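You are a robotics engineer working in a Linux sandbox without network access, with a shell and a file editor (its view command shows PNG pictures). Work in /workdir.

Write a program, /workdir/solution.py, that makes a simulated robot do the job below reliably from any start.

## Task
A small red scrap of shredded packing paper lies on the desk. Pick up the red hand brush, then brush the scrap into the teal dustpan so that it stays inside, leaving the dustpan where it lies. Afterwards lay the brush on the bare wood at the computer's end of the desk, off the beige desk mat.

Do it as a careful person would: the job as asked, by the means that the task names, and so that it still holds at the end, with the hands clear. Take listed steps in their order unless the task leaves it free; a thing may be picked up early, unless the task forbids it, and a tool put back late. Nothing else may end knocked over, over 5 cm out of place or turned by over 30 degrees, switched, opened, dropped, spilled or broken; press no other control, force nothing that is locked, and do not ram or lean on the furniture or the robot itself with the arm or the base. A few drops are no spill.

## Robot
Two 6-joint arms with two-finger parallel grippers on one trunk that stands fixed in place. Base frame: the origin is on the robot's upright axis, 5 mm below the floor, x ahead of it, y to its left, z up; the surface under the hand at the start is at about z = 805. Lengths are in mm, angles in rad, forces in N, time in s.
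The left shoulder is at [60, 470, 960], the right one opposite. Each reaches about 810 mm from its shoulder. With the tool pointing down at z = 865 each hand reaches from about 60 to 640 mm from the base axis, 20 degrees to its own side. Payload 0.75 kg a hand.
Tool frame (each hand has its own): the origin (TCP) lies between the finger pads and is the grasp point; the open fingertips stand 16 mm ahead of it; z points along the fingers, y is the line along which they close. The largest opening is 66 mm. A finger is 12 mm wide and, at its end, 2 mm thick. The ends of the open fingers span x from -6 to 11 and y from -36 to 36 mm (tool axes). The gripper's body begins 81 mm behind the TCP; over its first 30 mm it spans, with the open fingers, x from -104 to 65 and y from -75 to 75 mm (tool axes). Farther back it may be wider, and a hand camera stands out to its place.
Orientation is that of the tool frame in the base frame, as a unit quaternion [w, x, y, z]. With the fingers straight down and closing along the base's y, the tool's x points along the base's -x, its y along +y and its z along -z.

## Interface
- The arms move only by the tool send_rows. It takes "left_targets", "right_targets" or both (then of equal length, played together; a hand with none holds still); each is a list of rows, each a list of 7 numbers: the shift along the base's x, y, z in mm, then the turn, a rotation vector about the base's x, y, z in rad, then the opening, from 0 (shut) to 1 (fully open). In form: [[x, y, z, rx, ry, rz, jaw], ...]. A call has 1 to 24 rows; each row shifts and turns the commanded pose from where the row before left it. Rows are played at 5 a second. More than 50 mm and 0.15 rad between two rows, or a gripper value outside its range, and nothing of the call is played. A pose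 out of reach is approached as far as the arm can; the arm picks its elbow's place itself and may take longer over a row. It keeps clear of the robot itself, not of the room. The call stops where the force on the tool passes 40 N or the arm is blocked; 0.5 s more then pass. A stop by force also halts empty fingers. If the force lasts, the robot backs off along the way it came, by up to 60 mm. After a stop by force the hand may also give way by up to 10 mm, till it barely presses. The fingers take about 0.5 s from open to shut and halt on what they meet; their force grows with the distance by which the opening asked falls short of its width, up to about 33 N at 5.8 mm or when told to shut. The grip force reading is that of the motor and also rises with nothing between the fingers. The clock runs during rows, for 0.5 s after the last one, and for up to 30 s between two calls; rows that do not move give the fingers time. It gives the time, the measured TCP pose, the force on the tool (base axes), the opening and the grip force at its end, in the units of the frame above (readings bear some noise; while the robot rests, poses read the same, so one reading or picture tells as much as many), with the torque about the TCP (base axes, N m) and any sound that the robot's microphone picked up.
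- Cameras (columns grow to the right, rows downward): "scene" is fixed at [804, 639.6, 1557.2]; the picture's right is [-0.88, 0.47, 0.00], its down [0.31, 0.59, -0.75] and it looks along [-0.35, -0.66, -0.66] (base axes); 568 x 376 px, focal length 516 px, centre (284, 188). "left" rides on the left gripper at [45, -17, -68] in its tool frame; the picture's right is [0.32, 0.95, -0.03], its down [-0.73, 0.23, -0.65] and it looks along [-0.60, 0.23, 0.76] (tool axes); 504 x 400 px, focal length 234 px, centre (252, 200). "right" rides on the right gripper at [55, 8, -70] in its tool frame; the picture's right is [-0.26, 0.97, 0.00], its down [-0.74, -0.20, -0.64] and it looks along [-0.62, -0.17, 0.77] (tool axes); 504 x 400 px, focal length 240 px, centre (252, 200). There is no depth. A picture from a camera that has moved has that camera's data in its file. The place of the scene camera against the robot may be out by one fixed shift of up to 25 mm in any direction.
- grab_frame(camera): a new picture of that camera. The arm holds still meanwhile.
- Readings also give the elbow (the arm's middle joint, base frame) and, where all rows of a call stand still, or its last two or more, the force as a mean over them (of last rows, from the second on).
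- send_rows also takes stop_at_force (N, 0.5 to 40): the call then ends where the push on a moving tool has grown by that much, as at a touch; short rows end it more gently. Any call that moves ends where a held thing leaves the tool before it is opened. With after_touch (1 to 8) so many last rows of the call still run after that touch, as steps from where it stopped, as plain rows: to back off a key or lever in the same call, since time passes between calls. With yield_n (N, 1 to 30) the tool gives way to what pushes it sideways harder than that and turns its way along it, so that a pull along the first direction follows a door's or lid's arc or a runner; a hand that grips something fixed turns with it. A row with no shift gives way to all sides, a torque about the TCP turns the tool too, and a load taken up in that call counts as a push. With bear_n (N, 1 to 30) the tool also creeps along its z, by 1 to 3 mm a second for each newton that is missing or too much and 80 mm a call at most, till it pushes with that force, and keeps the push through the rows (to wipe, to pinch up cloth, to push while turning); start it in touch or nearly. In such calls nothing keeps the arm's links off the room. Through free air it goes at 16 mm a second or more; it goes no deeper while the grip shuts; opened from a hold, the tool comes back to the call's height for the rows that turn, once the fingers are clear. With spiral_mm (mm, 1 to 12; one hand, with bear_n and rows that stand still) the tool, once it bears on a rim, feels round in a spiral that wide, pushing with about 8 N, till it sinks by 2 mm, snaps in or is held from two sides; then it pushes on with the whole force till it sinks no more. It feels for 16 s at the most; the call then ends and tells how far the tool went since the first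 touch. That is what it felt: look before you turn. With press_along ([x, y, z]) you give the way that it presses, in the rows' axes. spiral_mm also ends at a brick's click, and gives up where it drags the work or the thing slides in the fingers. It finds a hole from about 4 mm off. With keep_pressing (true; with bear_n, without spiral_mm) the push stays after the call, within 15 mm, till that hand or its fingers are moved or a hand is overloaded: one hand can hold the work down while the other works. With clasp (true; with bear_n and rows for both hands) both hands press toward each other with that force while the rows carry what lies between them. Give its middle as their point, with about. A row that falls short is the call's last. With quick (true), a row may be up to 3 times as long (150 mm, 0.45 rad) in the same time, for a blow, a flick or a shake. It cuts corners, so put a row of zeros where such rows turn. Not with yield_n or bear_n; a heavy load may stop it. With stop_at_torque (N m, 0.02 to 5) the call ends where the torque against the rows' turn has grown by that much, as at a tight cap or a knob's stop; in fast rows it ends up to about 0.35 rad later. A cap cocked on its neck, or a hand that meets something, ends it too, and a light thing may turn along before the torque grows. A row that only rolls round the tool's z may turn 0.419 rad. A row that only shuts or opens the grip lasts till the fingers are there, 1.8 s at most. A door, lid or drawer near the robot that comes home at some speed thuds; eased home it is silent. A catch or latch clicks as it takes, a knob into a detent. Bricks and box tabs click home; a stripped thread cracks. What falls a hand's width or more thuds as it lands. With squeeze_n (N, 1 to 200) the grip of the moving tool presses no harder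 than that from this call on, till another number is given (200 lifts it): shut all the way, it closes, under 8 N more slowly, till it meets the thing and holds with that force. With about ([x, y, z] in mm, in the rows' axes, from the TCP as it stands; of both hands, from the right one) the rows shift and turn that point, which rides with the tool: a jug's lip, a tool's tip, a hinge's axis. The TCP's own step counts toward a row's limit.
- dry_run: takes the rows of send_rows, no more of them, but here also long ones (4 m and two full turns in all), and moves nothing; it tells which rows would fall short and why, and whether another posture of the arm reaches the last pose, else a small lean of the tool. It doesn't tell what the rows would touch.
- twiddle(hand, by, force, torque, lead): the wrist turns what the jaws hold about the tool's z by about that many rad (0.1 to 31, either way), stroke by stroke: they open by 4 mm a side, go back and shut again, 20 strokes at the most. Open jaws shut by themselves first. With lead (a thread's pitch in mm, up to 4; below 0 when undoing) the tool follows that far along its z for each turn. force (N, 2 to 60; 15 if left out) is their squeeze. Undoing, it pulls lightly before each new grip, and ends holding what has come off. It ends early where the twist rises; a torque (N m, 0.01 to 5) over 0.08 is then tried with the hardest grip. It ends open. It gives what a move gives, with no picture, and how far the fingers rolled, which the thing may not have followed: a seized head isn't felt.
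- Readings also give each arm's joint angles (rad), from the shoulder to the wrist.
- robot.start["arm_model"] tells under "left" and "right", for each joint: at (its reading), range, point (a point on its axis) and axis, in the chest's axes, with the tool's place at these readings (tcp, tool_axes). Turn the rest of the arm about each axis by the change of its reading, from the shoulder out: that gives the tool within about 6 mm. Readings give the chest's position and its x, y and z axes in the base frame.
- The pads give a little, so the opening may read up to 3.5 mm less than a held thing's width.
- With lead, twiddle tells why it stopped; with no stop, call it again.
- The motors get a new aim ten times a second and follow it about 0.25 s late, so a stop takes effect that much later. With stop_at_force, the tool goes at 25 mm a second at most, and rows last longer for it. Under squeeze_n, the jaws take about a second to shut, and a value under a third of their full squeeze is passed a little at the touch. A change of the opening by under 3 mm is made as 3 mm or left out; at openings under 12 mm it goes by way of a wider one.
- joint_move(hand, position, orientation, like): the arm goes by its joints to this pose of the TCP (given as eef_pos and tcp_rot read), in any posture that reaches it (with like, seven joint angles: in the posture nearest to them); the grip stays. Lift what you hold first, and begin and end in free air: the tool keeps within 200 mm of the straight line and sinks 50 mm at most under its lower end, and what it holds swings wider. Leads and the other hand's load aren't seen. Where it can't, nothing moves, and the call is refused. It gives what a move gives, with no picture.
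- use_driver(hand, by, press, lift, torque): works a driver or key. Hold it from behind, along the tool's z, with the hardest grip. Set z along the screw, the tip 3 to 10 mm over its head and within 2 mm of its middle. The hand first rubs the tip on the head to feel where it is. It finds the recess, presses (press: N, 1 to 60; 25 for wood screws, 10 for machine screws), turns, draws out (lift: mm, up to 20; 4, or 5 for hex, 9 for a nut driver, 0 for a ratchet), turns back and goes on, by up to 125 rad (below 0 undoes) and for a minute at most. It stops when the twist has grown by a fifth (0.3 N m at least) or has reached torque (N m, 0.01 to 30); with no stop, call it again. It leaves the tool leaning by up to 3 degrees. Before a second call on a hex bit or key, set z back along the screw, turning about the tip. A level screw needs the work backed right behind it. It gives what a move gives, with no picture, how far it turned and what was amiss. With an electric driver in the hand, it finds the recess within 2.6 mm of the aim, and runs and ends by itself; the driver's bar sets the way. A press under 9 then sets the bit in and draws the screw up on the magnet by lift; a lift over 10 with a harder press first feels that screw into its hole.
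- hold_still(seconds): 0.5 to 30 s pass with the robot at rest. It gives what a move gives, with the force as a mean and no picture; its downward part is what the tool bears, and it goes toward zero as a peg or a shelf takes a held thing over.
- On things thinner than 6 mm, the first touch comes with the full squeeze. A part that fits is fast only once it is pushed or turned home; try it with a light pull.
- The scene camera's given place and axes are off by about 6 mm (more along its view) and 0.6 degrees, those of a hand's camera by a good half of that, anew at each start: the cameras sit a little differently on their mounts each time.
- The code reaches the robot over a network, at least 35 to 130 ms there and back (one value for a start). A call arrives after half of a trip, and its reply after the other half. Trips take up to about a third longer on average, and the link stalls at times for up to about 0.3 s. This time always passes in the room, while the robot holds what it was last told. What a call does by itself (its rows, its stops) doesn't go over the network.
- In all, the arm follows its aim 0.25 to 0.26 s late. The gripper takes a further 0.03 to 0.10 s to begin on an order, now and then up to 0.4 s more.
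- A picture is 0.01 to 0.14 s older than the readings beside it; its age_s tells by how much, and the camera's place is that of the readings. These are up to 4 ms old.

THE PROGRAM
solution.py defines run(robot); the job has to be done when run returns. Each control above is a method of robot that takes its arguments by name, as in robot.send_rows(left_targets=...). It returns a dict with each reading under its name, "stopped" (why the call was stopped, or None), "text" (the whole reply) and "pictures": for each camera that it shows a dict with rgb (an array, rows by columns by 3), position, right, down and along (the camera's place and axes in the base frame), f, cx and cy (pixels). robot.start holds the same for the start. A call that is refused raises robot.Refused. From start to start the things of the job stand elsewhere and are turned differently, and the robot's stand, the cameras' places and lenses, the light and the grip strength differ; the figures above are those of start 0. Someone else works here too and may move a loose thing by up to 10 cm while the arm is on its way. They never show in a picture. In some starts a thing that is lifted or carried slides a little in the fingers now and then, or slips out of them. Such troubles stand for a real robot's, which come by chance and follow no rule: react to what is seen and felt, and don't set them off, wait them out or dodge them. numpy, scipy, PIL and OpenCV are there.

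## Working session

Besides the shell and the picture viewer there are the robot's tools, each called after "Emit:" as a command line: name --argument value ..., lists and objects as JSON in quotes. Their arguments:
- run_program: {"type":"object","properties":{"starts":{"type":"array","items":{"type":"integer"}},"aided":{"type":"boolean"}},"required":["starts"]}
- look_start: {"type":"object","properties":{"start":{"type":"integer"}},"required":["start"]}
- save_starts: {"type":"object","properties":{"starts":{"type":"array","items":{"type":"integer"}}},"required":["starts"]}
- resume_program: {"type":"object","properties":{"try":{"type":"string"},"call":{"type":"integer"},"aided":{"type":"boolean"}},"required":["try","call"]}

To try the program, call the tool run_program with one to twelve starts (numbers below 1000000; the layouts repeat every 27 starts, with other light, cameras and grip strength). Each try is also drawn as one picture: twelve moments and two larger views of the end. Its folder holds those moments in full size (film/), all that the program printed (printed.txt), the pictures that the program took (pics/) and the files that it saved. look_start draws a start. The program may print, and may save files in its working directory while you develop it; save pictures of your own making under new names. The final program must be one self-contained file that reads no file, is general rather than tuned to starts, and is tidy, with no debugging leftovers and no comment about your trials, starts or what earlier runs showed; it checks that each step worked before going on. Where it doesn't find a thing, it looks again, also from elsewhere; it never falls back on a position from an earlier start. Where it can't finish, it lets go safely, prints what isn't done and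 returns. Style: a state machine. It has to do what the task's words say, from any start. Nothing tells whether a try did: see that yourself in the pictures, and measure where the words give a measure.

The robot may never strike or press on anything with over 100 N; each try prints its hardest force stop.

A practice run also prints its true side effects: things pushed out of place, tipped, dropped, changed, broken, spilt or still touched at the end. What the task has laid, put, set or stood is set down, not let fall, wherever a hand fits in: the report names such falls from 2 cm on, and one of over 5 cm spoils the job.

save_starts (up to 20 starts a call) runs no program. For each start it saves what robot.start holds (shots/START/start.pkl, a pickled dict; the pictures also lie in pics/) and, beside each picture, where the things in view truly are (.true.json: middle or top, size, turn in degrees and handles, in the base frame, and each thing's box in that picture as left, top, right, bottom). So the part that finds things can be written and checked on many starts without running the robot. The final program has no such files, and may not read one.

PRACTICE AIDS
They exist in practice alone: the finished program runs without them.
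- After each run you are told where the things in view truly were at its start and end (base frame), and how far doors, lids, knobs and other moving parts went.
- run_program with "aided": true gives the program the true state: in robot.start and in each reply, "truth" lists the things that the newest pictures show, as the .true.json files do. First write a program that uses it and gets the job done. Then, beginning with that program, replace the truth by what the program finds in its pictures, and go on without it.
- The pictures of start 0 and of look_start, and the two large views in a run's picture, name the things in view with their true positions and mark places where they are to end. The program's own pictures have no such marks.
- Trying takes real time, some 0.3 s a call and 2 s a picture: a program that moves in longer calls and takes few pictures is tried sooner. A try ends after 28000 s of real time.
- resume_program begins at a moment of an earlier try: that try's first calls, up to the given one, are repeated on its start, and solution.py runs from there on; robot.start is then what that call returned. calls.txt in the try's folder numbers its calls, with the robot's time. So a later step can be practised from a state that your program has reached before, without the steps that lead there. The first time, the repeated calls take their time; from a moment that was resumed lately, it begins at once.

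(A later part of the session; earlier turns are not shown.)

Emit:
run_program --starts '[864,865,868,869,871,875,876,886]'

```text
start 864: the program ran to its end; ended at 125 s after 73 calls; force stops 0; side effects: none; picture: runs/077_start864/film.png
truly, at the start (base frame, mm): hand brush middle [453.0, 195.0, 847.0], turned -85.0 degrees; paper shred middle [324.0, 39.0, 807.0], turned 122.0 degrees; dustpan top [582.0, -103.0, 810.0], turned -177.0 degrees; standing desk right end top [563.0, -57.0, 805.0], turned -85.0 degrees; desk down button middle [303.0, -152.0, 742.0], slid to -0.0 (shut 0.0, open 2.0); desk up button middle [301.0, -123.0, 742.0], slid to -0.0 (shut 0.0, open 2.0); desk sitting height button middle [305.0, -181.0, 742.0], slid to -0.0 (shut 0.0, open 2.0); desk standing height button middle [308.0, -210.0, 742.0], slid to -0.0 (shut 0.0, open 2.0); dustpan middle [620.0, -101.0, 837.0], turned -177.0 degrees; mouse middle [594.0, 328.0, 828.0], turned -97.0 degrees; computer glass door middle [590.0, -446.0, 930.0], turned to 0.0 degrees (shut 0.0, open 100.0)
truly, at the end (base frame, mm): hand brush middle [534.0, 77.0, 844.0], turned 3.0 degrees; paper shred middle [564.0, -126.0, 811.0], turned -176.0 degrees; dustpan top [582.0, -103.0, 811.0], turned -177.0 degrees; standing desk right end top [563.0, -57.0, 806.0], turned -85.0 degrees; dustpan middle [620.0, -101.0, 837.0], turned -177.0 degrees; mouse middle [594.0, 328.0, 829.0], turned -97.0 degrees; mini radio tuning dial middle [847.0, 162.0, 1017.0], turned to 0.0 degrees (shut 0.0, open 270.0); mini radio power button middle [856.0, 152.0, 983.0], slid to -0.0 (shut 0.0, open 2.0); computer glass door middle [590.0, -446.0, 930.0], turned to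 0.0 degrees (shut 0.0, open 100.0); keycap box middle [902.0, -22.0, 860.0], turned -85.0 degrees; mini radio middle [885.0, 189.0, 1002.0], turned -85.0 degrees; toadstool figure middle [880.0, 189.0, 1105.0], turned -65.0 degrees; monitor power button middle [827.0, 265.0, 1017.0], slid to -0.0 (shut 0.0, open 2.0)
truly, parts that move: desk down button slides from 0 (shut) to 2 (open) mm: -0 at the start, -0 to -0 on the way, -0 at the end; desk up button slides from 0 (shut) to 2 (open) mm: -0 at the start, -0 to -0 on the way, -0 at the end; desk sitting height button slides from 0 (shut) to 2 (open) mm: -0 at the start, -0 to -0 on the way, -0 at the end; desk standing height button slides from 0 (shut) to 2 (open) mm: -0 at the start, -0 to -0 on the way, -0 at the end; computer glass door turns from 0 (shut) to 100 (open) degrees: 0 at the start, 0 to 0 on the way, 0 at the end; desk keyboard backslash key slides from 0 (shut) to 4 (open) mm: -0 at the start, -0 to -0 on the way, -0 at the end; desk keyboard backspace key slides from 0 (shut) to 4 (open) mm: -0 at the start, -0 to -0 on the way, -0 at the end; desk keyboard second control key slides from 0 (shut) to 4 (open) mm: -0 at the start, -0 to -0 on the way, -0 at the end

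start 865: the program ran to its end; ended at 140 s after 82 calls; force stops 0; side effects: none; picture: runs/077_start865/film.png
truly, at the start (base frame, mm): hand brush middle [414.0, 236.0, 844.0], turned -84.0 degrees; paper shred middle [320.0, -16.0, 804.0], turned -54.0 degrees; dustpan top [525.0, -73.0, 807.0], turned 174.0 degrees; standing desk right end top [530.0, -14.0, 802.0], turned -84.0 degrees; dustpan middle [563.0, -77.0, 834.0], turned 174.0 degrees; desk sitting height button middle [275.0, -144.0, 739.0], slid to -0.0 (shut 0.0, open 2.0); desk standing height button middle [278.0, -173.0, 739.0], slid to -0.0 (shut 0.0, open 2.0); computer glass door middle [566.0, -402.0, 928.0], turned to 0.0 degrees (shut 0.0, open 100.0); mouse middle [552.0, 372.0, 825.0], turned -96.0 degrees
truly, at the end (base frame, mm): hand brush middle [522.0, 137.0, 842.0], turned 5.0 degrees; paper shred middle [518.0, -98.0, 808.0], turned 1.0 degrees; dustpan top [525.0, -73.0, 808.0], turned 174.0 degrees; standing desk right end top [530.0, -14.0, 803.0], turned -84.0 degrees; dustpan middle [563.0, -77.0, 835.0], turned 174.0 degrees; computer glass door middle [566.0, -402.0, 928.0], turned to 0.0 degrees (shut 0.0, open 100.0); mouse middle [552.0, 372.0, 826.0], turned -96.0 degrees; mini radio tuning dial middle [809.0, 212.0, 1014.0], turned to 0.0 degrees (shut 0.0, open 270.0); mini radio power button middle [818.0, 201.0, 980.0], slid to -0.0 (shut 0.0, open 2.0); monitor power button middle [786.0, 314.0, 1014.0], slid to -0.0 (shut 0.0, open 2.0); desk keyboard second control key middle [528.0, 516.0, 832.0], slid to -0.0 (shut 0.0, open 4.0)
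truly, parts that move: desk sitting height button slides from 0 (shut) to 2 (open) mm: -0 at the start, -0 to -0 on the way, -0 at the end; desk standing height button slides from 0 (shut) to 2 (open) mm: -0 at the start, -0 to -0 on the way, -0 at the end; computer glass door turns from 0 (shut) to 100 (open) degrees: 0 at the start, 0 to 0 on the way, 0 at the end; desk keyboard menu key slides from 0 (shut) to 4 (open) mm: -0 at the start, -0 to -0 on the way, -0 at the end; monitor power button slides from 0 (shut) to 2 (open) mm: -0 at the start, -0 to -0 on the way, -0 at the end; mini radio tuning dial turns from 0 (shut) to 270 (open) degrees: 0 at the start, 0 to 0 on the way, 0 at the end; desk keyboard slash key slides from 0 (shut) to 4 (open) mm: -0 at the start, -0 to -0 on the way, -0 at the end; mini radio power button slides from 0 (shut) to 2 (open) mm: -0 at the start, -0 to -0 on the way, -0 at the end

start 868: the program ran to its end; ended at 129 s after 78 calls; force stops 0; side effects: none; picture: runs/077_start868/film.png
truly, at the start (base frame, mm): hand brush middle [455.0, 198.0, 840.0], turned -88.0 degrees; paper shred middle [384.0, -47.0, 800.0], turned 165.0 degrees; dustpan top [560.0, -106.0, 803.0], turned -166.0 degrees; standing desk right end top [552.0, -60.0, 798.0], turned -88.0 degrees; dustpan middle [597.0, -96.0, 830.0], turned -166.0 degrees; computer glass door middle [560.0, -449.0, 923.0], turned to 0.0 degrees (shut 0.0, open 100.0)
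truly, at the end (base frame, mm): hand brush middle [554.0, 89.0, 838.0], turned 3.0 degrees; paper shred middle [560.0, -131.0, 804.0], turned -165.0 degrees; dustpan top [560.0, -106.0, 804.0], turned -166.0 degrees; standing desk right end top [552.0, -60.0, 799.0], turned -88.0 degrees; dustpan middle [597.0, -96.0, 831.0], turned -166.0 degrees; mouse middle [602.0, 324.0, 822.0], turned -100.0 degrees; computer glass door middle [560.0, -449.0, 923.0], turned to 0.0 degrees (shut 0.0, open 100.0); mini radio tuning dial middle [846.0, 145.0, 1010.0], turned to 0.0 degrees (shut 0.0, open 270.0); mini radio power button middle [855.0, 135.0, 976.0], slid to -0.0 (shut 0.0, open 2.0); monitor power button middle [831.0, 249.0, 1010.0], slid to -0.0 (shut 0.0, open 2.0); keycap box middle [892.0, -34.0, 853.0], turned -84.0 degrees
truly, parts that move: computer glass door turns from 0 (shut) to 100 (open) degrees: 0 at the start, 0 to 0 on the way, 0 at the end; monitor power button slides from 0 (shut) to 2 (open) mm: -0 at the start, -0 to -0 on the way, -0 at the end; mini radio tuning dial turns from 0 (shut) to 270 (open) degrees: 0 at the start, 0 to 0 on the way, 0 at the end; desk keyboard second control key slides from 0 (shut) to 4 (open) mm: -0 at the start, -0 to -0 on the way, -0 at the end; desk keyboard menu key slides from 0 (shut) to 4 (open) mm: -0 at the start, -0 to -0 on the way, -0 at the end; desk keyboard second shift key slides from 0 (shut) to 4 (open) mm: -0 at the start, -0 to -0 on the way, -0 at the end; desk keyboard enter key slides from 0 (shut) to 4 (open) mm: -0 at the start, -0 to -0 on the way, -0 at the end; desk keyboard backslash key slides from 0 (shut) to 4 (open) mm: -0 at the start, -0 to -0 on the way, -0 at the end

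start 869: the program ran to its end; ended at 158 s after 89 calls; force stops 0; side effects: none; picture: runs/077_start869/film.png
truly, at the start (base frame, mm): hand brush middle [386.0, 140.0, 849.0], turned -88.0 degrees; paper shred middle [275.0, 32.0, 809.0], turned 80.0 degrees; dustpan top [497.0, -163.0, 812.0], turned 179.0 degrees; standing desk right end top [484.0, -118.0, 807.0], turned -88.0 degrees; dustpan middle [535.0, -164.0, 839.0], turned 179.0 degrees; mouse middle [534.0, 265.0, 830.0], turned -100.0 degrees; computer glass door middle [491.0, -508.0, 933.0], turned to 0.0 degrees (shut 0.0, open 100.0)
truly, at the end (base frame, mm): hand brush middle [479.0, 27.0, 847.0], turned 0.0 degrees; paper shred middle [479.0, -191.0, 813.0], turned 67.0 degrees; dustpan top [497.0, -163.0, 813.0], turned 179.0 degrees; standing desk right end top [484.0, -118.0, 808.0], turned -88.0 degrees; dustpan middle [535.0, -164.0, 840.0], turned 179.0 degrees; mini radio tuning dial middle [778.0, 86.0, 1019.0], turned to 0.0 degrees (shut 0.0, open 270.0); mini radio power button middle [786.0, 75.0, 985.0], slid to -0.0 (shut 0.0, open 2.0); keycap box middle [823.0, -100.0, 862.0], turned -88.0 degrees; mouse middle [534.0, 265.0, 831.0], turned -100.0 degrees; mini radio middle [817.0, 111.0, 1004.0], turned -88.0 degrees; toadstool figure middle [812.0, 111.0, 1107.0], turned -68.0 degrees; monitor power button middle [763.0, 190.0, 1019.0], slid to -0.0 (shut 0.0, open 2.0); spare keyboard middle [753.0, 240.0, 898.0], turned -88.0 degrees; computer glass door middle [491.0, -508.0, 933.0], turned to 0.0 degrees (shut 0.0, open 100.0); desk keyboard second control key middle [520.0, 411.0, 837.0], slid to -0.0 (shut 0.0, open 4.0)
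truly, parts that move: computer glass door turns from 0 (shut) to 100 (open) degrees: 0 at the start, 0 to 0 on the way, 0 at the end; desk keyboard menu key slides from 0 (shut) to 4 (open) mm: -0 at the start, -0 to -0 on the way, -0 at the end; desk keyboard second shift key slides from 0 (shut) to 4 (open) mm: -0 at the start, -0 to -0 on the way, -0 at the end; monitor power button slides from 0 (shut) to 2 (open) mm: -0 at the start, -0 to -0 on the way, -0 at the end; mini radio tuning dial turns from 0 (shut) to 270 (open) degrees: 0 at the start, 0 to 0 on the way, 0 at the end; desk keyboard slash key slides from 0 (shut) to 4 (open) mm: -0 at the start, -0 to -0 on the way, -0 at the end; desk keyboard second control key slides from 0 (shut) to 4 (open) mm: -0 at the start, -0 to -0 on the way, -0 at the end; desk keyboard enter key slides from 0 (shut) to 4 (open) mm: -0 at the start, -0 to -0 on the way, -0 at the end

start 871: the program ran to its end; ended at 139 s after 85 calls; force stops 0; side effects: none; picture: runs/077_start871/film.png
truly, at the start (base frame, mm): hand brush middle [415.0, 287.0, 835.0], turned -83.0 degrees; paper shred middle [344.0, 23.0, 795.0], turned 141.0 degrees; dustpan top [565.0, 2.0, 799.0], turned -171.0 degrees; standing desk right end top [534.0, 38.0, 793.0], turned -83.0 degrees; desk standing height button middle [284.0, -123.0, 730.0], slid to -0.0 (shut 0.0, open 2.0); desk sitting height button middle [281.0, -94.0, 730.0], slid to -0.0 (shut 0.0, open 2.0); dustpan middle [603.0, 8.0, 825.0], turned -171.0 degrees; computer glass door middle [575.0, -349.0, 919.0], turned to 0.0 degrees (shut 0.0, open 100.0); mouse middle [552.0, 425.0, 816.0], turned -95.0 degrees
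truly, at the end (base frame, mm): hand brush middle [491.0, 175.0, 833.0], turned 9.0 degrees; paper shred middle [545.0, -25.0, 799.0], turned -173.0 degrees; dustpan top [565.0, 2.0, 799.0], turned -171.0 degrees; standing desk right end top [534.0, 38.0, 794.0], turned -83.0 degrees; dustpan middle [603.0, 8.0, 826.0], turned -171.0 degrees; mouse middle [552.0, 425.0, 817.0], turned -95.0 degrees; computer glass door middle [575.0, -349.0, 919.0], turned to 0.0 degrees (shut 0.0, open 100.0); mini radio tuning dial middle [810.0, 267.0, 1005.0], turned to 0.0 degrees (shut 0.0, open 270.0); mini radio power button middle [819.0, 257.0, 971.0], slid to -0.0 (shut 0.0, open 2.0); keycap box middle [865.0, 92.0, 848.0], turned -86.0 degrees
truly, parts that move: desk standing height button slides from 0 (shut) to 2 (open) mm: -0 at the start, -0 to -0 on the way, -0 at the end; desk sitting height button slides from 0 (shut) to 2 (open) mm: -0 at the start, -0 to -0 on the way, -0 at the end; computer glass door turns from 0 (shut) to 100 (open) degrees: 0 at the start, 0 to 0 on the way, 0 at the end; mini radio tuning dial turns from 0 (shut) to 270 (open) degrees: 0 at the start, 0 to 0 on the way, 0 at the end; mini radio power button slides from 0 (shut) to 2 (open) mm: -0 at the start, -0 to -0 on the way, -0 at the end; desk keyboard backslash key slides from 0 (shut) to 4 (open) mm: -0 at the start, -0 to -0 on the way, -0 at the end; desk keyboard backspace key slides from 0 (shut) to 4 (open) mm: -0 at the start, -0 to -0 on the way, -0 at the end; desk keyboard second control key slides from 0 (shut) to 4 (open) mm: -0 at the start, -0 to -0 on the way, -0 at the end

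start 875: the program ran to its end; ended at 179 s after 75 calls; force stops 0; side effects: none; picture: runs/077_start875/film.png
truly, at the start (base frame, mm): hand brush middle [450.0, 162.0, 840.0], turned -95.0 degrees; paper shred middle [380.0, -189.0, 800.0], turned 37.0 degrees; dustpan top [532.0, -151.0, 804.0], turned 95.0 degrees; standing desk right end top [517.0, -106.0, 798.0], turned -95.0 degrees; desk up button middle [247.0, -127.0, 735.0], slid to -0.0 (shut 0.0, open 2.0); desk down button middle [244.0, -156.0, 735.0], slid to -0.0 (shut 0.0, open 2.0); desk standing height button middle [239.0, -214.0, 735.0], slid to -0.0 (shut 0.0, open 2.0); desk sitting height button middle [242.0, -185.0, 735.0], slid to -0.0 (shut 0.0, open 2.0); computer glass door middle [478.0, -493.0, 924.0], turned to 0.0 degrees (shut 0.0, open 100.0); dustpan middle [535.0, -189.0, 830.0], turned 95.0 degrees
truly, at the end (base frame, mm): hand brush middle [338.0, -83.0, 838.0], turned -92.0 degrees; paper shred middle [527.0, -112.0, 804.0], turned 8.0 degrees; dustpan top [533.0, -149.0, 804.0], turned 95.0 degrees; standing desk right end top [517.0, -106.0, 799.0], turned -95.0 degrees; dustpan middle [536.0, -187.0, 831.0], turned 95.0 degrees; computer glass door middle [478.0, -493.0, 924.0], turned to 0.0 degrees (shut 0.0, open 100.0); mouse middle [612.0, 269.0, 822.0], turned -107.0 degrees
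truly, parts that move: desk up button slides from 0 (shut) to 2 (open) mm: -0 at the start, -0 to -0 on the way, -0 at the end; desk down button slides from 0 (shut) to 2 (open) mm: -0 at the start, -0 to -0 on the way, -0 at the end; desk standing height button slides from 0 (shut) to 2 (open) mm: -0 at the start, -0 to -0 on the way, -0 at the end; desk sitting height button slides from 0 (shut) to 2 (open) mm: -0 at the start, -0 to -0 on the way, -0 at the end; computer glass door turns from 0 (shut) to 100 (open) degrees: 0 at the start, 0 to 0 on the way, 0 at the end; desk keyboard second control key slides from 0 (shut) to 4 (open) mm: -0 at the start, -0 to -0 on the way, -0 at the end; desk keyboard second shift key slides from 0 (shut) to 4 (open) mm: -0 at the start, -0 to -0 on the way, -0 at the end; desk keyboard enter key slides from 0 (shut) to 4 (open) mm: -0 at the start, -0 to -0 on the way, -0 at the end

start 876: the program ran to its end; ended at 281 s after 120 calls; force stops 1, the hardest at 40 N; side effects: dustpan was pushed out of place; picture: runs/077_start876/film.png
truly, at the start (base frame, mm): hand brush middle [467.0, 182.0, 835.0], turned -92.0 degrees; paper shred middle [362.0, -53.0, 795.0], turned -23.0 degrees; dustpan top [561.0, -115.0, 798.0], turned 100.0 degrees; standing desk right end top [548.0, -82.0, 793.0], turned -92.0 degrees; desk up button middle [280.0, -118.0, 730.0], slid to -0.0 (shut 0.0, open 2.0); desk sitting height button middle [278.0, -176.0, 730.0], slid to -0.0 (shut 0.0, open 2.0); desk down button middle [279.0, -147.0, 730.0], slid to -0.0 (shut 0.0, open 2.0); desk standing height button middle [277.0, -205.0, 730.0], slid to -0.0 (shut 0.0, open 2.0); dustpan middle [568.0,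 -152.0, 825.0], turned 100.0 degrees; mouse middle [622.0, 297.0, 816.0], turned -104.0 degrees; computer glass door middle [531.0, -471.0, 919.0], turned to 0.0 degrees (shut 0.0, open 100.0)
truly, at the end (base frame, mm): hand brush middle [349.0, -71.0, 832.0], turned -87.0 degrees; paper shred middle [490.0, -54.0, 799.0], turned 96.0 degrees; dustpan top [520.0, -58.0, 798.0], turned 97.0 degrees; standing desk right end top [548.0, -82.0, 793.0], turned -92.0 degrees; dustpan middle [525.0, -95.0, 825.0], turned 97.0 degrees; desk up button middle [280.0, -118.0, 730.0], slid to -0.0 (shut 0.0, open 2.0); computer glass door middle [531.0, -471.0, 919.0], turned to 0.0 degrees (shut 0.0, open 100.0); mouse middle [622.0, 297.0, 816.0], turned -104.0 degrees
truly, parts that move: desk up button slides from 0 (shut) to 2 (open) mm: -0 at the start, -0 to -0 on the way, -0 at the end; desk sitting height button slides from 0 (shut) to 2 (open) mm: -0 at the start, -0 to -0 on the way, -0 at the end; desk down button slides from 0 (shut) to 2 (open) mm: -0 at the start, -0 to -0 on the way, -0 at the end; desk standing height button slides from 0 (shut) to 2 (open) mm: -0 at the start, -0 to -0 on the way, -0 at the end; computer glass door turns from 0 (shut) to 100 (open) degrees: 0 at the start, 0 to 0 on the way, 0 at the end; mini radio tuning dial turns from 0 (shut) to 270 (open) degrees: 0 at the start, 0 to 0 on the way, 0 at the end; desk keyboard second alt key slides from 0 (shut) to 4 (open) mm: -0 at the start, -0 to -0 on the way, -0 at the end; desk keyboard second control key slides from 0 (shut) to 4 (open) mm: -0 at the start, -0 to -0 on the way, -0 at the end
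Trouble in push_in: stopped in row 1 (right hand): the force on the tool passed its limit at 40 N (the readings are from after the stop); the commanded pose is now the measured one
Trouble in lay_down: the dustpan has moved
Trouble in lay_down: the dustpan has moved

start 886: the program ran to its end; ended at 658 s after 287 calls; force stops 0; side effects: dustpan was pushed out of place; picture: runs/077_start886/film.png
truly, at the start (base frame, mm): hand brush middle [434.0, 158.0, 836.0], turned -91.0 degrees; paper shred middle [335.0, -135.0, 796.0], turned -175.0 degrees; dustpan top [498.0, -128.0, 799.0], turned 102.0 degrees; standing desk right end top [518.0, -105.0, 794.0], turned -91.0 degrees; dustpan middle [505.0, -165.0, 826.0], turned 102.0 degrees; desk down button middle [250.0, -173.0, 731.0], slid to -0.0 (shut 0.0, open 2.0); desk up button middle [250.0, -144.0, 731.0], slid to -0.0 (shut 0.0, open 2.0); desk sitting height button middle [249.0, -202.0, 731.0], slid to -0.0 (shut 0.0, open 2.0); desk standing height button middle [248.0, -230.0, 731.0], slid to -0.0 (shut 0.0, open 2.0); computer glass door middle [505.0, -494.0, 919.0], turned to 0.0 degrees (shut 0.0, open 100.0); mouse middle [589.0, 275.0, 817.0], turned -103.0 degrees
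truly, at the end (base frame, mm): hand brush middle [486.0, -65.0, 818.0], turned -93.0 degrees; dustpan top [612.0, -197.0, 802.0], turned 120.0 degrees; standing desk right end top [518.0, -105.0, 797.0], turned -91.0 degrees; mouse middle [589.0, 275.0, 820.0], turned -103.0 degrees; desk down button middle [250.0, -173.0, 734.0], slid to -0.0 (shut 0.0, open 2.0); desk sitting height button middle [249.0, -202.0, 734.0], slid to -0.0 (shut 0.0, open 2.0); desk up button middle [250.0, -144.0, 734.0], slid to -0.0 (shut 0.0, open 2.0); desk standing height button middle [248.0, -230.0, 734.0], slid to -0.0 (shut 0.0, open 2.0); computer glass door middle [505.0, -494.0, 919.0], turned to 0.0 degrees (shut 0.0, open 100.0); dustpan middle [631.0, -230.0, 829.0], turned 120.0 degrees; desk keyboard second control key middle [582.0, 422.0, 826.0], slid to -0.0 (shut 0.0, open 4.0)
truly, parts that move: desk down button slides from 0 (shut) to 2 (open) mm: -0 at the start, -0 to -0 on the way, -0 at the end; desk up button slides from 0 (shut) to 2 (open) mm: -0 at the start, -0 to -0 on the way, -0 at the end; desk sitting height button slides from 0 (shut) to 2 (open) mm: -0 at the start, -0 to -0 on the way, -0 at the end; desk standing height button slides from 0 (shut) to 2 (open) mm: -0 at the start, -0 to -0 on the way, -0 at the end; computer glass door turns from 0 (shut) to 100 (open) degrees: 0 at the start, 0 to 0 on the way, 0 at the end; mini radio power button slides from 0 (shut) to 2 (open) mm: -0 at the start, -0 to -0 on the way, -0 at the end; desk keyboard second control key slides from 0 (shut) to 4 (open) mm: -0 at the start, -0 to -0 on the way, -0 at the end; desk keyboard menu key slides from 0 (shut) to 4 (open) mm: -0 at the start, -0 to -0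 on the way, -0 at the end
Trouble in withdraw: stopped in row 3 (left hand): the held thing left the tool; the commanded pose is now the measured one
Trouble in take_handle: the brush is not where it was
Trouble in recover: the brush is not in sight
Trouble in recover: the brush is not in sight
Trouble in recover: the brush is not in sight
Trouble in recover: the brush is not in sight
Trouble in recover: the brush is not in sight
Trouble in recover: the brush is not in sight
Not done: the scrap is not in the dustpan.
Not done: the brush has not been seen to lie on the bare wood.
```

View /workdir/runs/077_start876/film.png

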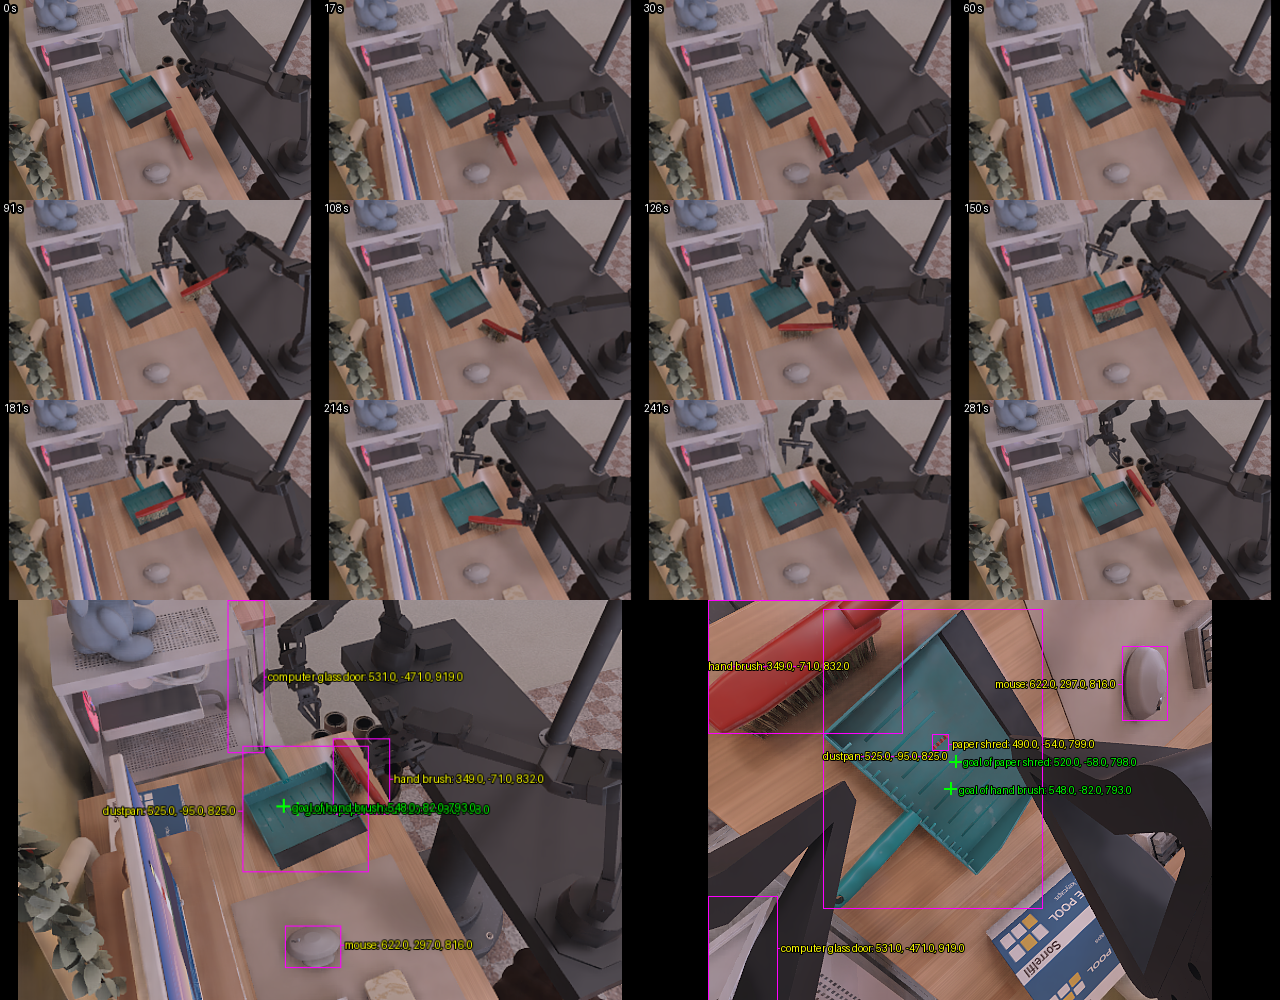

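View /workdir/runs/077_start886/film.png

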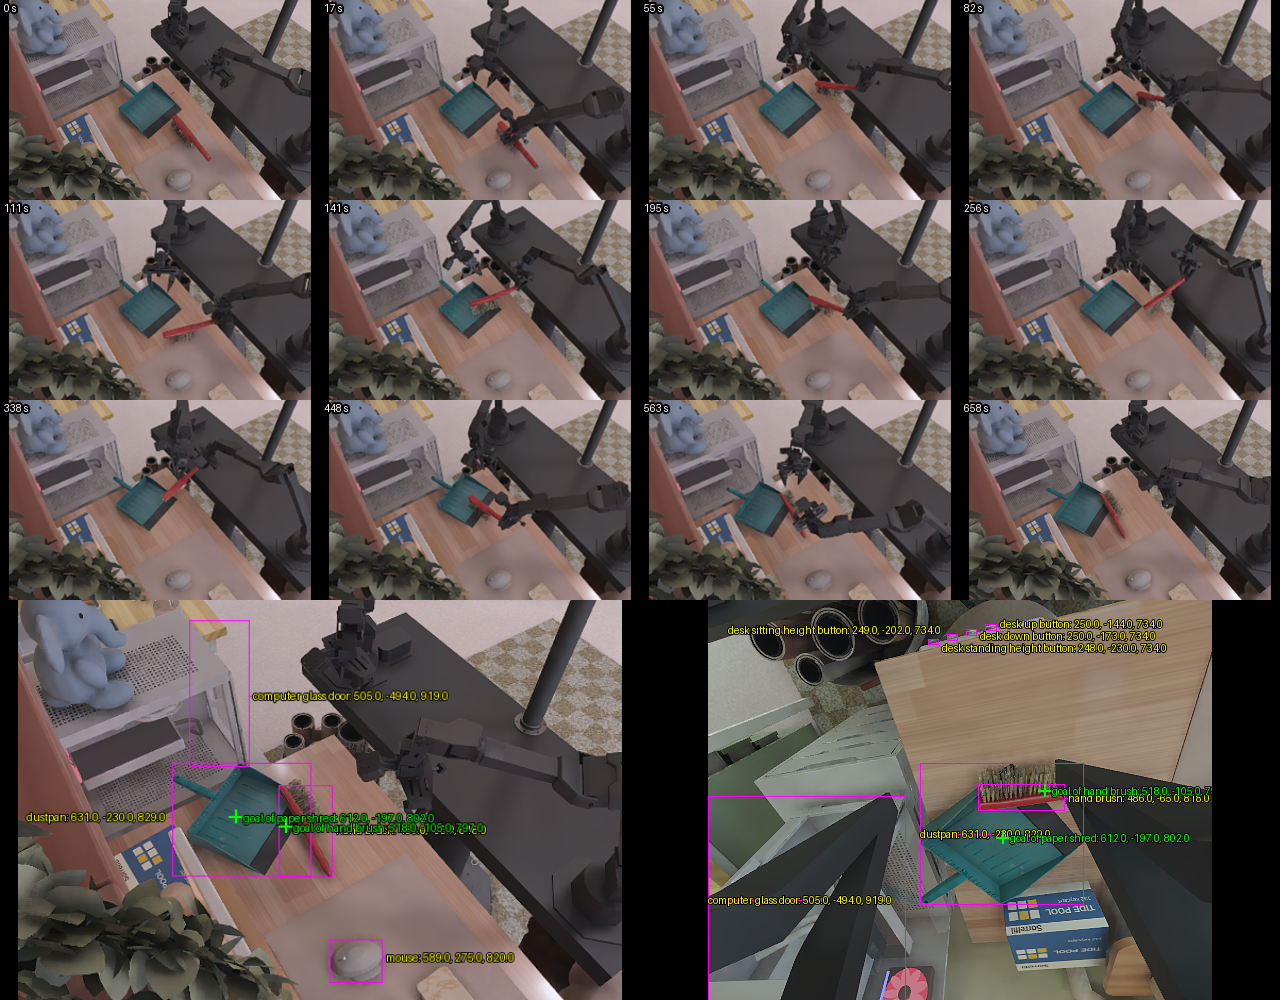

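```bash
cd /workdir; cp solution.py dev/final_077.py; ls runs/077_start876 runs/077_start876/pics | head -80 | tr '\n' ' '; echo; cut -c1-110 runs/077_start876/calls.txt | sed -n 30,100p; cat dev/replay.py | head -50
```

```text
runs/077_start876: calls.txt film film.png pics printed.txt solution.py  runs/077_start876/pics: 000_left.json 000_left.png 000_right.json 000_right.png 000_scene.json 000_scene.png 002_left.json 002_left.png 004_right.json 004_right.png 007_right.json 007_right.png 009_left.json 009_left.png 012_left.json 012_left.png 025_left.json 025_left.png 032_right.json 032_right.png 039_right.json 039_right.png 044_right.json 044_right.png 046_right.json 046_right.png 051_right.json 051_right.png 055_right.json 055_right.png 058_right.json 058_right.png 062_right.json 062_right.png 072_right.json 072_right.png 078_right.json 078_right.png 088_right.json 088_right.png 090_right.json 090_right.png 092_right.json 092_right.png 095_right.json 095_right.png 096_left.json 096_left.png 099_right.json 099_right.png 101_right.json 101_right.png 104_right.json 104_right.png 109_right.json 109_right.png 111_right.json 111_right.png 113_right.json 113_right.png 116_right.json 116_right.png 119_right.json 119_right.png 121_right.json 121_right.png 123_right.json 123_right.png 130_right.json 130_right.png 135_right.json 
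30 65.8 s grab_frame
31 67.5 s send_rows
32 69.8 s send_rows
33 71.8 s send_rows
34 72.0 s grab_frame
35 76.1 s send_rows
36 76.4 s grab_frame
37 91.2 s send_rows
38 96.5 s send_rows
39 96.8 s grab_frame
40 99.1 s send_rows
41 102.6 s send_rows
42 102.7 s grab_frame
43 108.2 s send_rows
44 108.5 s grab_frame
45 112.4 s send_rows
46 117.9 s send_rows
47 118.2 s grab_frame
48 124.0 s send_rows
49 126.4 s send_rows
50 127.3 s send_rows
51 128.5 s send_rows
52 133.1 s send_rows
53 135.4 s send_rows
54 140.0 s send_rows
55 140.2 s grab_frame
56 144.9 s send_rows
57 150.4 s send_rows
58 152.3 s send_rows
59 152.6 s grab_frame
60 158.7 s send_rows
61 160.3 s send_rows
62 161.2 s send_rows
63 162.2 s send_rows
64 164.3 s send_rows
65 165.6 s send_rows
66 168.8 s send_rows
67 168.9 s grab_frame
68 172.0 s send_rows
69 172.2 s grab_frame
70 175.8 s send_rows
71 175.9 s grab_frame
72 181.0 s send_rows
73 181.1 s grab_frame
74 181.5 s grab_frame
75 183.2 s send_rows
76 186.3 s send_rows
77 186.4 s grab_frame
78 187.9 s send_rows
79 188.0 s grab_frame
80 191.5 s send_rows
81 191.6 s grab_frame
82 194.3 s send_rows
83 199.0 s send_rows
84 202.7 s send_rows
85 203.0 s grab_frame
86 205.4 s send_rows
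87 205.6 s grab_frame
88 208.2 s send_rows
89 208.4 s grab_frame
90 214.0 s send_rows
91 214.3 s grab_frame
92 216.2 s send_rows
93 218.3 s send_rows
94 218.5 s grab_frame
95 220.1 s send_rows
96 220.2 s grab_frame
97 225.2 s send_rows
98 225.7 s grab_frame
99 235.7 s send_rows
100 241.2 s send_rows
"runs a try's own program against its log, so that the spy writes snap.pkl"
import sys,pickle,os,tempfile,shutil
def one(run):
    d=f'/workdir/runs/{run}';L=pickle.load(open(d+'/log.pkl','rb'));it=iter(L[1:])
    class R:
        start=L[0]
        class Refused(Exception): pass
        def __getattr__(s,n):
            def g(**k):
                o=dict(next(it));assert o['call'][0]==n,(n,o['call'][0])
                if 'pic' in o: o['pictures']={o['cam']:o['pic']}
                return o
            return g
    t=tempfile.mkdtemp();os.chdir(t);G={'__name__':'__main__'};exec(open(d+'/solution.py').read(),G);G['run'](R());shutil.copy('snap.pkl',d)
if __name__=='__main__':
    for r in sys.argv[1:]: one(r)
```

```bash
cd /workdir/dev; cat pc.py; cat > pf.py <<'EOF'
import sys,glob,cv2,numpy as np
s=float(sys.argv[1]);c=int(sys.argv[2]);run=sys.argv[3];a,b=map(int,sys.argv[4:6])
fs=[f for f in sorted(glob.glob(f'/workdir/runs/{run}/pics/*.png')) if a<=int(f.split('/')[-1][:3])<=b and 'scene' not in f]
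ims=[]
for f in fs:
    im=cv2.resize(cv2.imread(f),None,fx=s,fy=s,interpolation=cv2.INTER_AREA);cv2.putText(im,f.split('/')[-1][:5],(3,16),0,0.55,(0,255,255),2);ims.append(im)
while len(ims)%c: ims.append(ims[0]*0)
cv2.imwrite('/workdir/dev/'+(sys.argv[6] if len(sys.argv)>6 else 'm')+'.png',np.vstack([np.hstack(ims[i:i+c]) for i in range(0,len(ims),c)]))
EOF
python pf.py 0.9 3 077_start876 55 92 m1; ls ../runs/077_start886/pics/*.png | xargs -n1 basename | cut -c1-5 | tr '\n' ' '; sed -n 1,120p ../runs/077_start886/calls.txt | awk '{printf "%s:%d%s ", $1,$2,substr($4,1,1)}'; ls ../runs/077_start876/film
```

```text
"montage by spy call number: pc.py scale cols run:n,n,n run:n ..."
import numpy as np,cv2,sys,pickle
ims=[]
for a in sys.argv[3:]:
    r,ns=a.split(':');L=pickle.load(open(f'/workdir/runs/{r}/log.pkl','rb'))
    for n in ns.split(','):
        im=cv2.resize(np.asarray(next(d for d in L[int(n):] if 'pic' in d)['pic']['rgb'],np.uint8)[...,::-1],(504,400));cv2.putText(im,r.split('start')[1]+':'+n,(2,18),0,.7,(0,255,255),2);ims.append(im)
c=int(sys.argv[2]);ims+=[ims[0]*0]*(-len(ims)%c);k=float(sys.argv[1])
cv2.imwrite('/workdir/dev/m.png',cv2.resize(np.vstack([np.hstack(ims[i:i+c]) for i in range(0,len(ims),c)]),None,fx=k,fy=k,interpolation=cv2.INTER_AREA))
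000_l 000_r 000_s 002_l 004_r 007_r 009_l 011_l 025_l 031_r 037_r 042_r 046_r 052_r 057_r 061_r 065_r 067_r 077_r 082_r 085_r 091_r 099_r 103_r 105_r 110_r 115_r 117_r 119_r 124_r 126_r 128_r 131_r 133_r 134_l 140_r 142_r 147_r 149_r 151_r 153_r 156_r 157_l 161_r 167_r 171_r 174_r 176_r 178_r 180_r 182_r 184_r 185_l 190_r 195_r 197_r 199_r 201_r 203_r 206_r 207_l 211_r 217_r 222_r 224_r 233_l 237_l 245_l 247_r 250_l 252_l 254_l 256_l 258_l 261_r 264_l 266_l 268_l 270_l 272_l 274_r 277_l 279_l 281_l 283_l 285_l 287_r 290_l 293_l 295_l 297_l 299_l 301_r 304_l 306_l 308_l 310_l 312_l 314_r 317_l 319_l 321_l 323_l 1:2s 2:2g 3:4s 4:4g 5:6s 6:6g 7:8s 8:8g 9:11s 10:11g 11:12s 12:14s 13:15s 14:17s 15:18s 16:19s 17:21s 18:22s 19:23s 20:25s 21:25g 22:26s 23:28s 24:29s 25:32s 26:32g 27:49s 28:55s 29:58s 30:59g 31:61s 32:63s 33:66s 34:66g 35:68s 36:70s 37:70g 38:82s 39:86s 40:88s 41:88g 42:90s 43:92s 44:95s 45:95g 46:96s 47:102s 48:102g 49:106s 50:111s 51:111g 52:113s 53:113g 54:119s 55:120s 56:121s 57:122s 58:126s 59:128s 60:133s 61:133g 62:141s 63:146s 64:148s 65:148g 66:151s 67:151g 68:170s 69:175s 70:177s 71:178s 72:178g 73:181s 74:182s 75:183s 76:186s 77:188s 78:190s 79:190g 80:194s 81:196s 82:196g 83:199s 84:199g 85:216s 86:220s 87:221s 88:221g 89:225s 90:226s 91:228s 92:228g 93:233s 94:233g 95:239s 96:239g 97:255s 98:261s 99:264s 100:264g 101:266s 102:266g 103:268s 104:269g 105:273s 106:274g 107:278s 108:278g 109:279g 110:282s 111:288s 112:289s 113:292s 114:293g 115:294s 116:294g 117:317s 118:323s 119:324s 120:324g 00_0s.png
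01_17s.png
02_30s.png
03_60s.png
04_91s.png
05_108s.png
06_126s.png
07_150s.png
08_181s.png
09_214s.png
10_241s.png
11_281s.png
```

View /workdir/dev/m1.png

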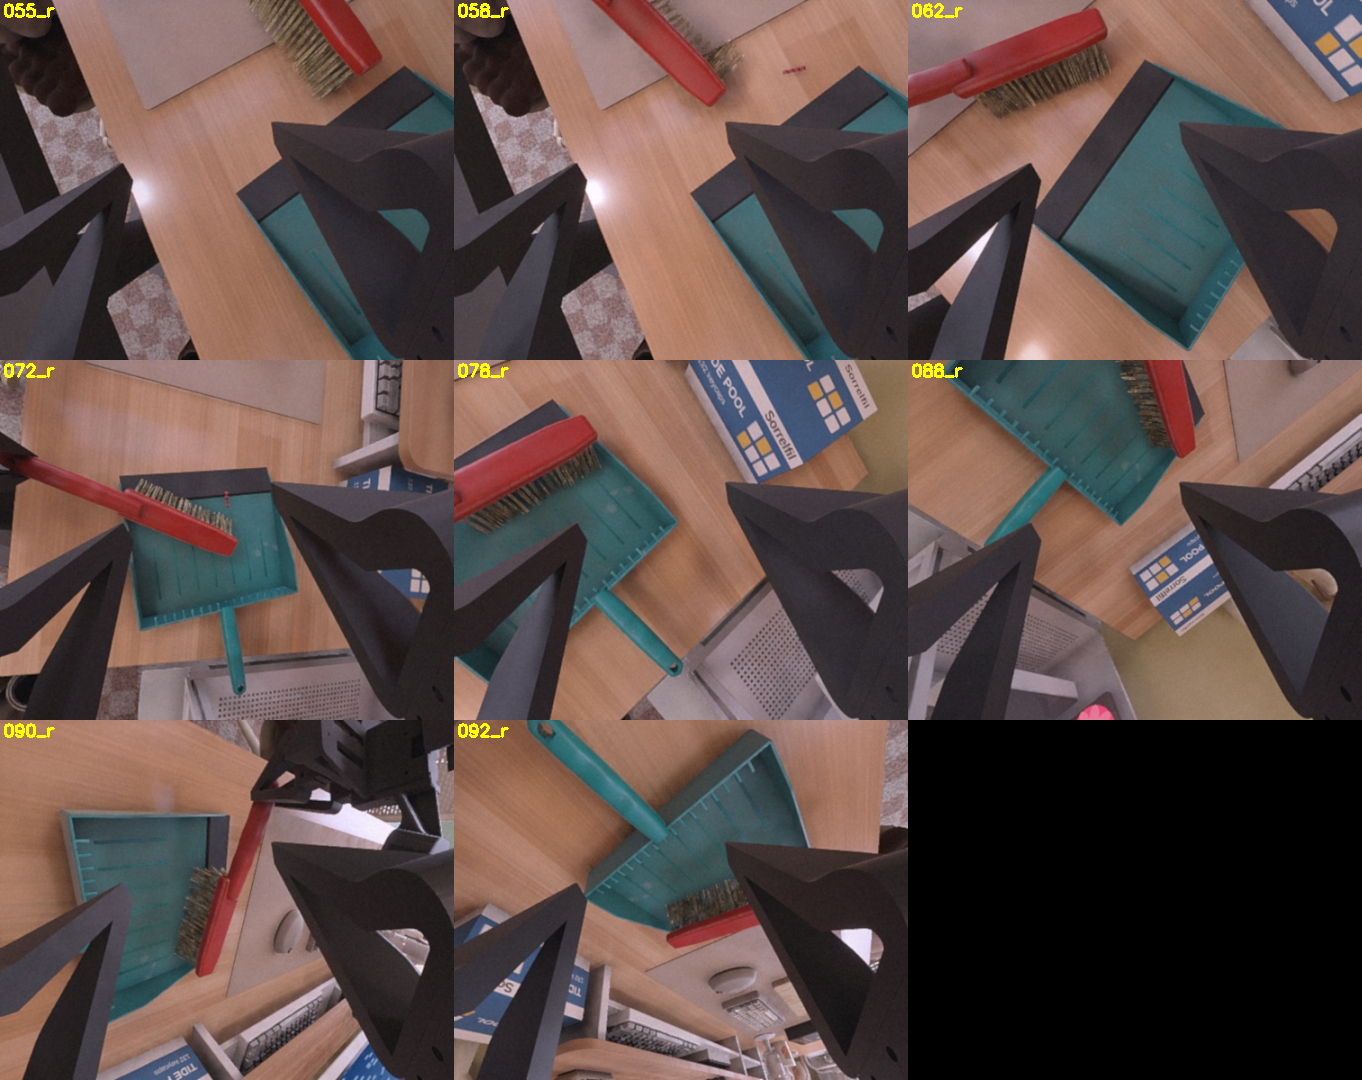

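```bash
cd /workdir/dev; cat > ff.py <<'EOF'
import sys,glob,cv2,numpy as np
for run in sys.argv[1:]:
    print(run)
    for f in sorted(glob.glob(f'/workdir/runs/{run}/film/*.png')):
        im=cv2.imread(f);h=cv2.cvtColor(im,cv2.COLOR_BGR2HSV);m=((h[...,0]>78)&(h[...,0]<102)&(h[...,1]>80)).astype(np.uint8)
        n,l,st,c=cv2.connectedComponentsWithStats(cv2.morphologyEx(m,cv2.MORPH_CLOSE,np.ones((3,3))));k=1+st[1:,4].argmax()
        print(' ',f.split('/')[-1],im.shape[1],st[k,:2],st[k,:2]+st[k,2:4],st[k,4])
EOF
python ff.py 077_start876 077_start886; python pf.py 0.62 4 077_start886 57 134 m2
```

```text
077_start876
  00_0s.png 640 [220 137] [338 254] 4755
  01_17s.png 640 [221 139] [334 244] 4090
  02_30s.png 640 [221 139] [334 243] 4213
  03_60s.png 640 [221 139] [334 244] 4522
  04_91s.png 640 [221 138] [334 244] 4212
  05_108s.png 640 [221 138] [334 244] 3794
  06_126s.png 640 [221 139] [304 244] 3573
  07_150s.png 640 [246 143] [346 252] 2915
  08_181s.png 640 [244 155] [345 258] 3127
  09_214s.png 640 [244 147] [358 258] 4074
  10_241s.png 640 [244 147] [358 256] 4780
  11_281s.png 640 [243 146] [365 266] 4780
077_start886
  00_0s.png 640 [237 159] [360 274] 4452
  01_17s.png 640 [237 160] [351 268] 4035
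  02_55s.png 640 [238 160] [351 267] 4823
  03_82s.png 640 [238 160] [351 267] 4407
  04_111s.png 640 [238 160] [326 267] 3369
  05_141s.png 640 [238 160] [335 266] 3926
  06_195s.png 640 [238 160] [337 265] 3999
  07_256s.png 640 [239 160] [352 262] 4188
  08_338s.png 640 [227 151] [332 255] 3552
  09_448s.png 640 [223 147] [339 247] 3267
  10_563s.png 640 [174 164] [279 267] 4418
  11_658s.png 640 [173 163] [281 273] 5007
```

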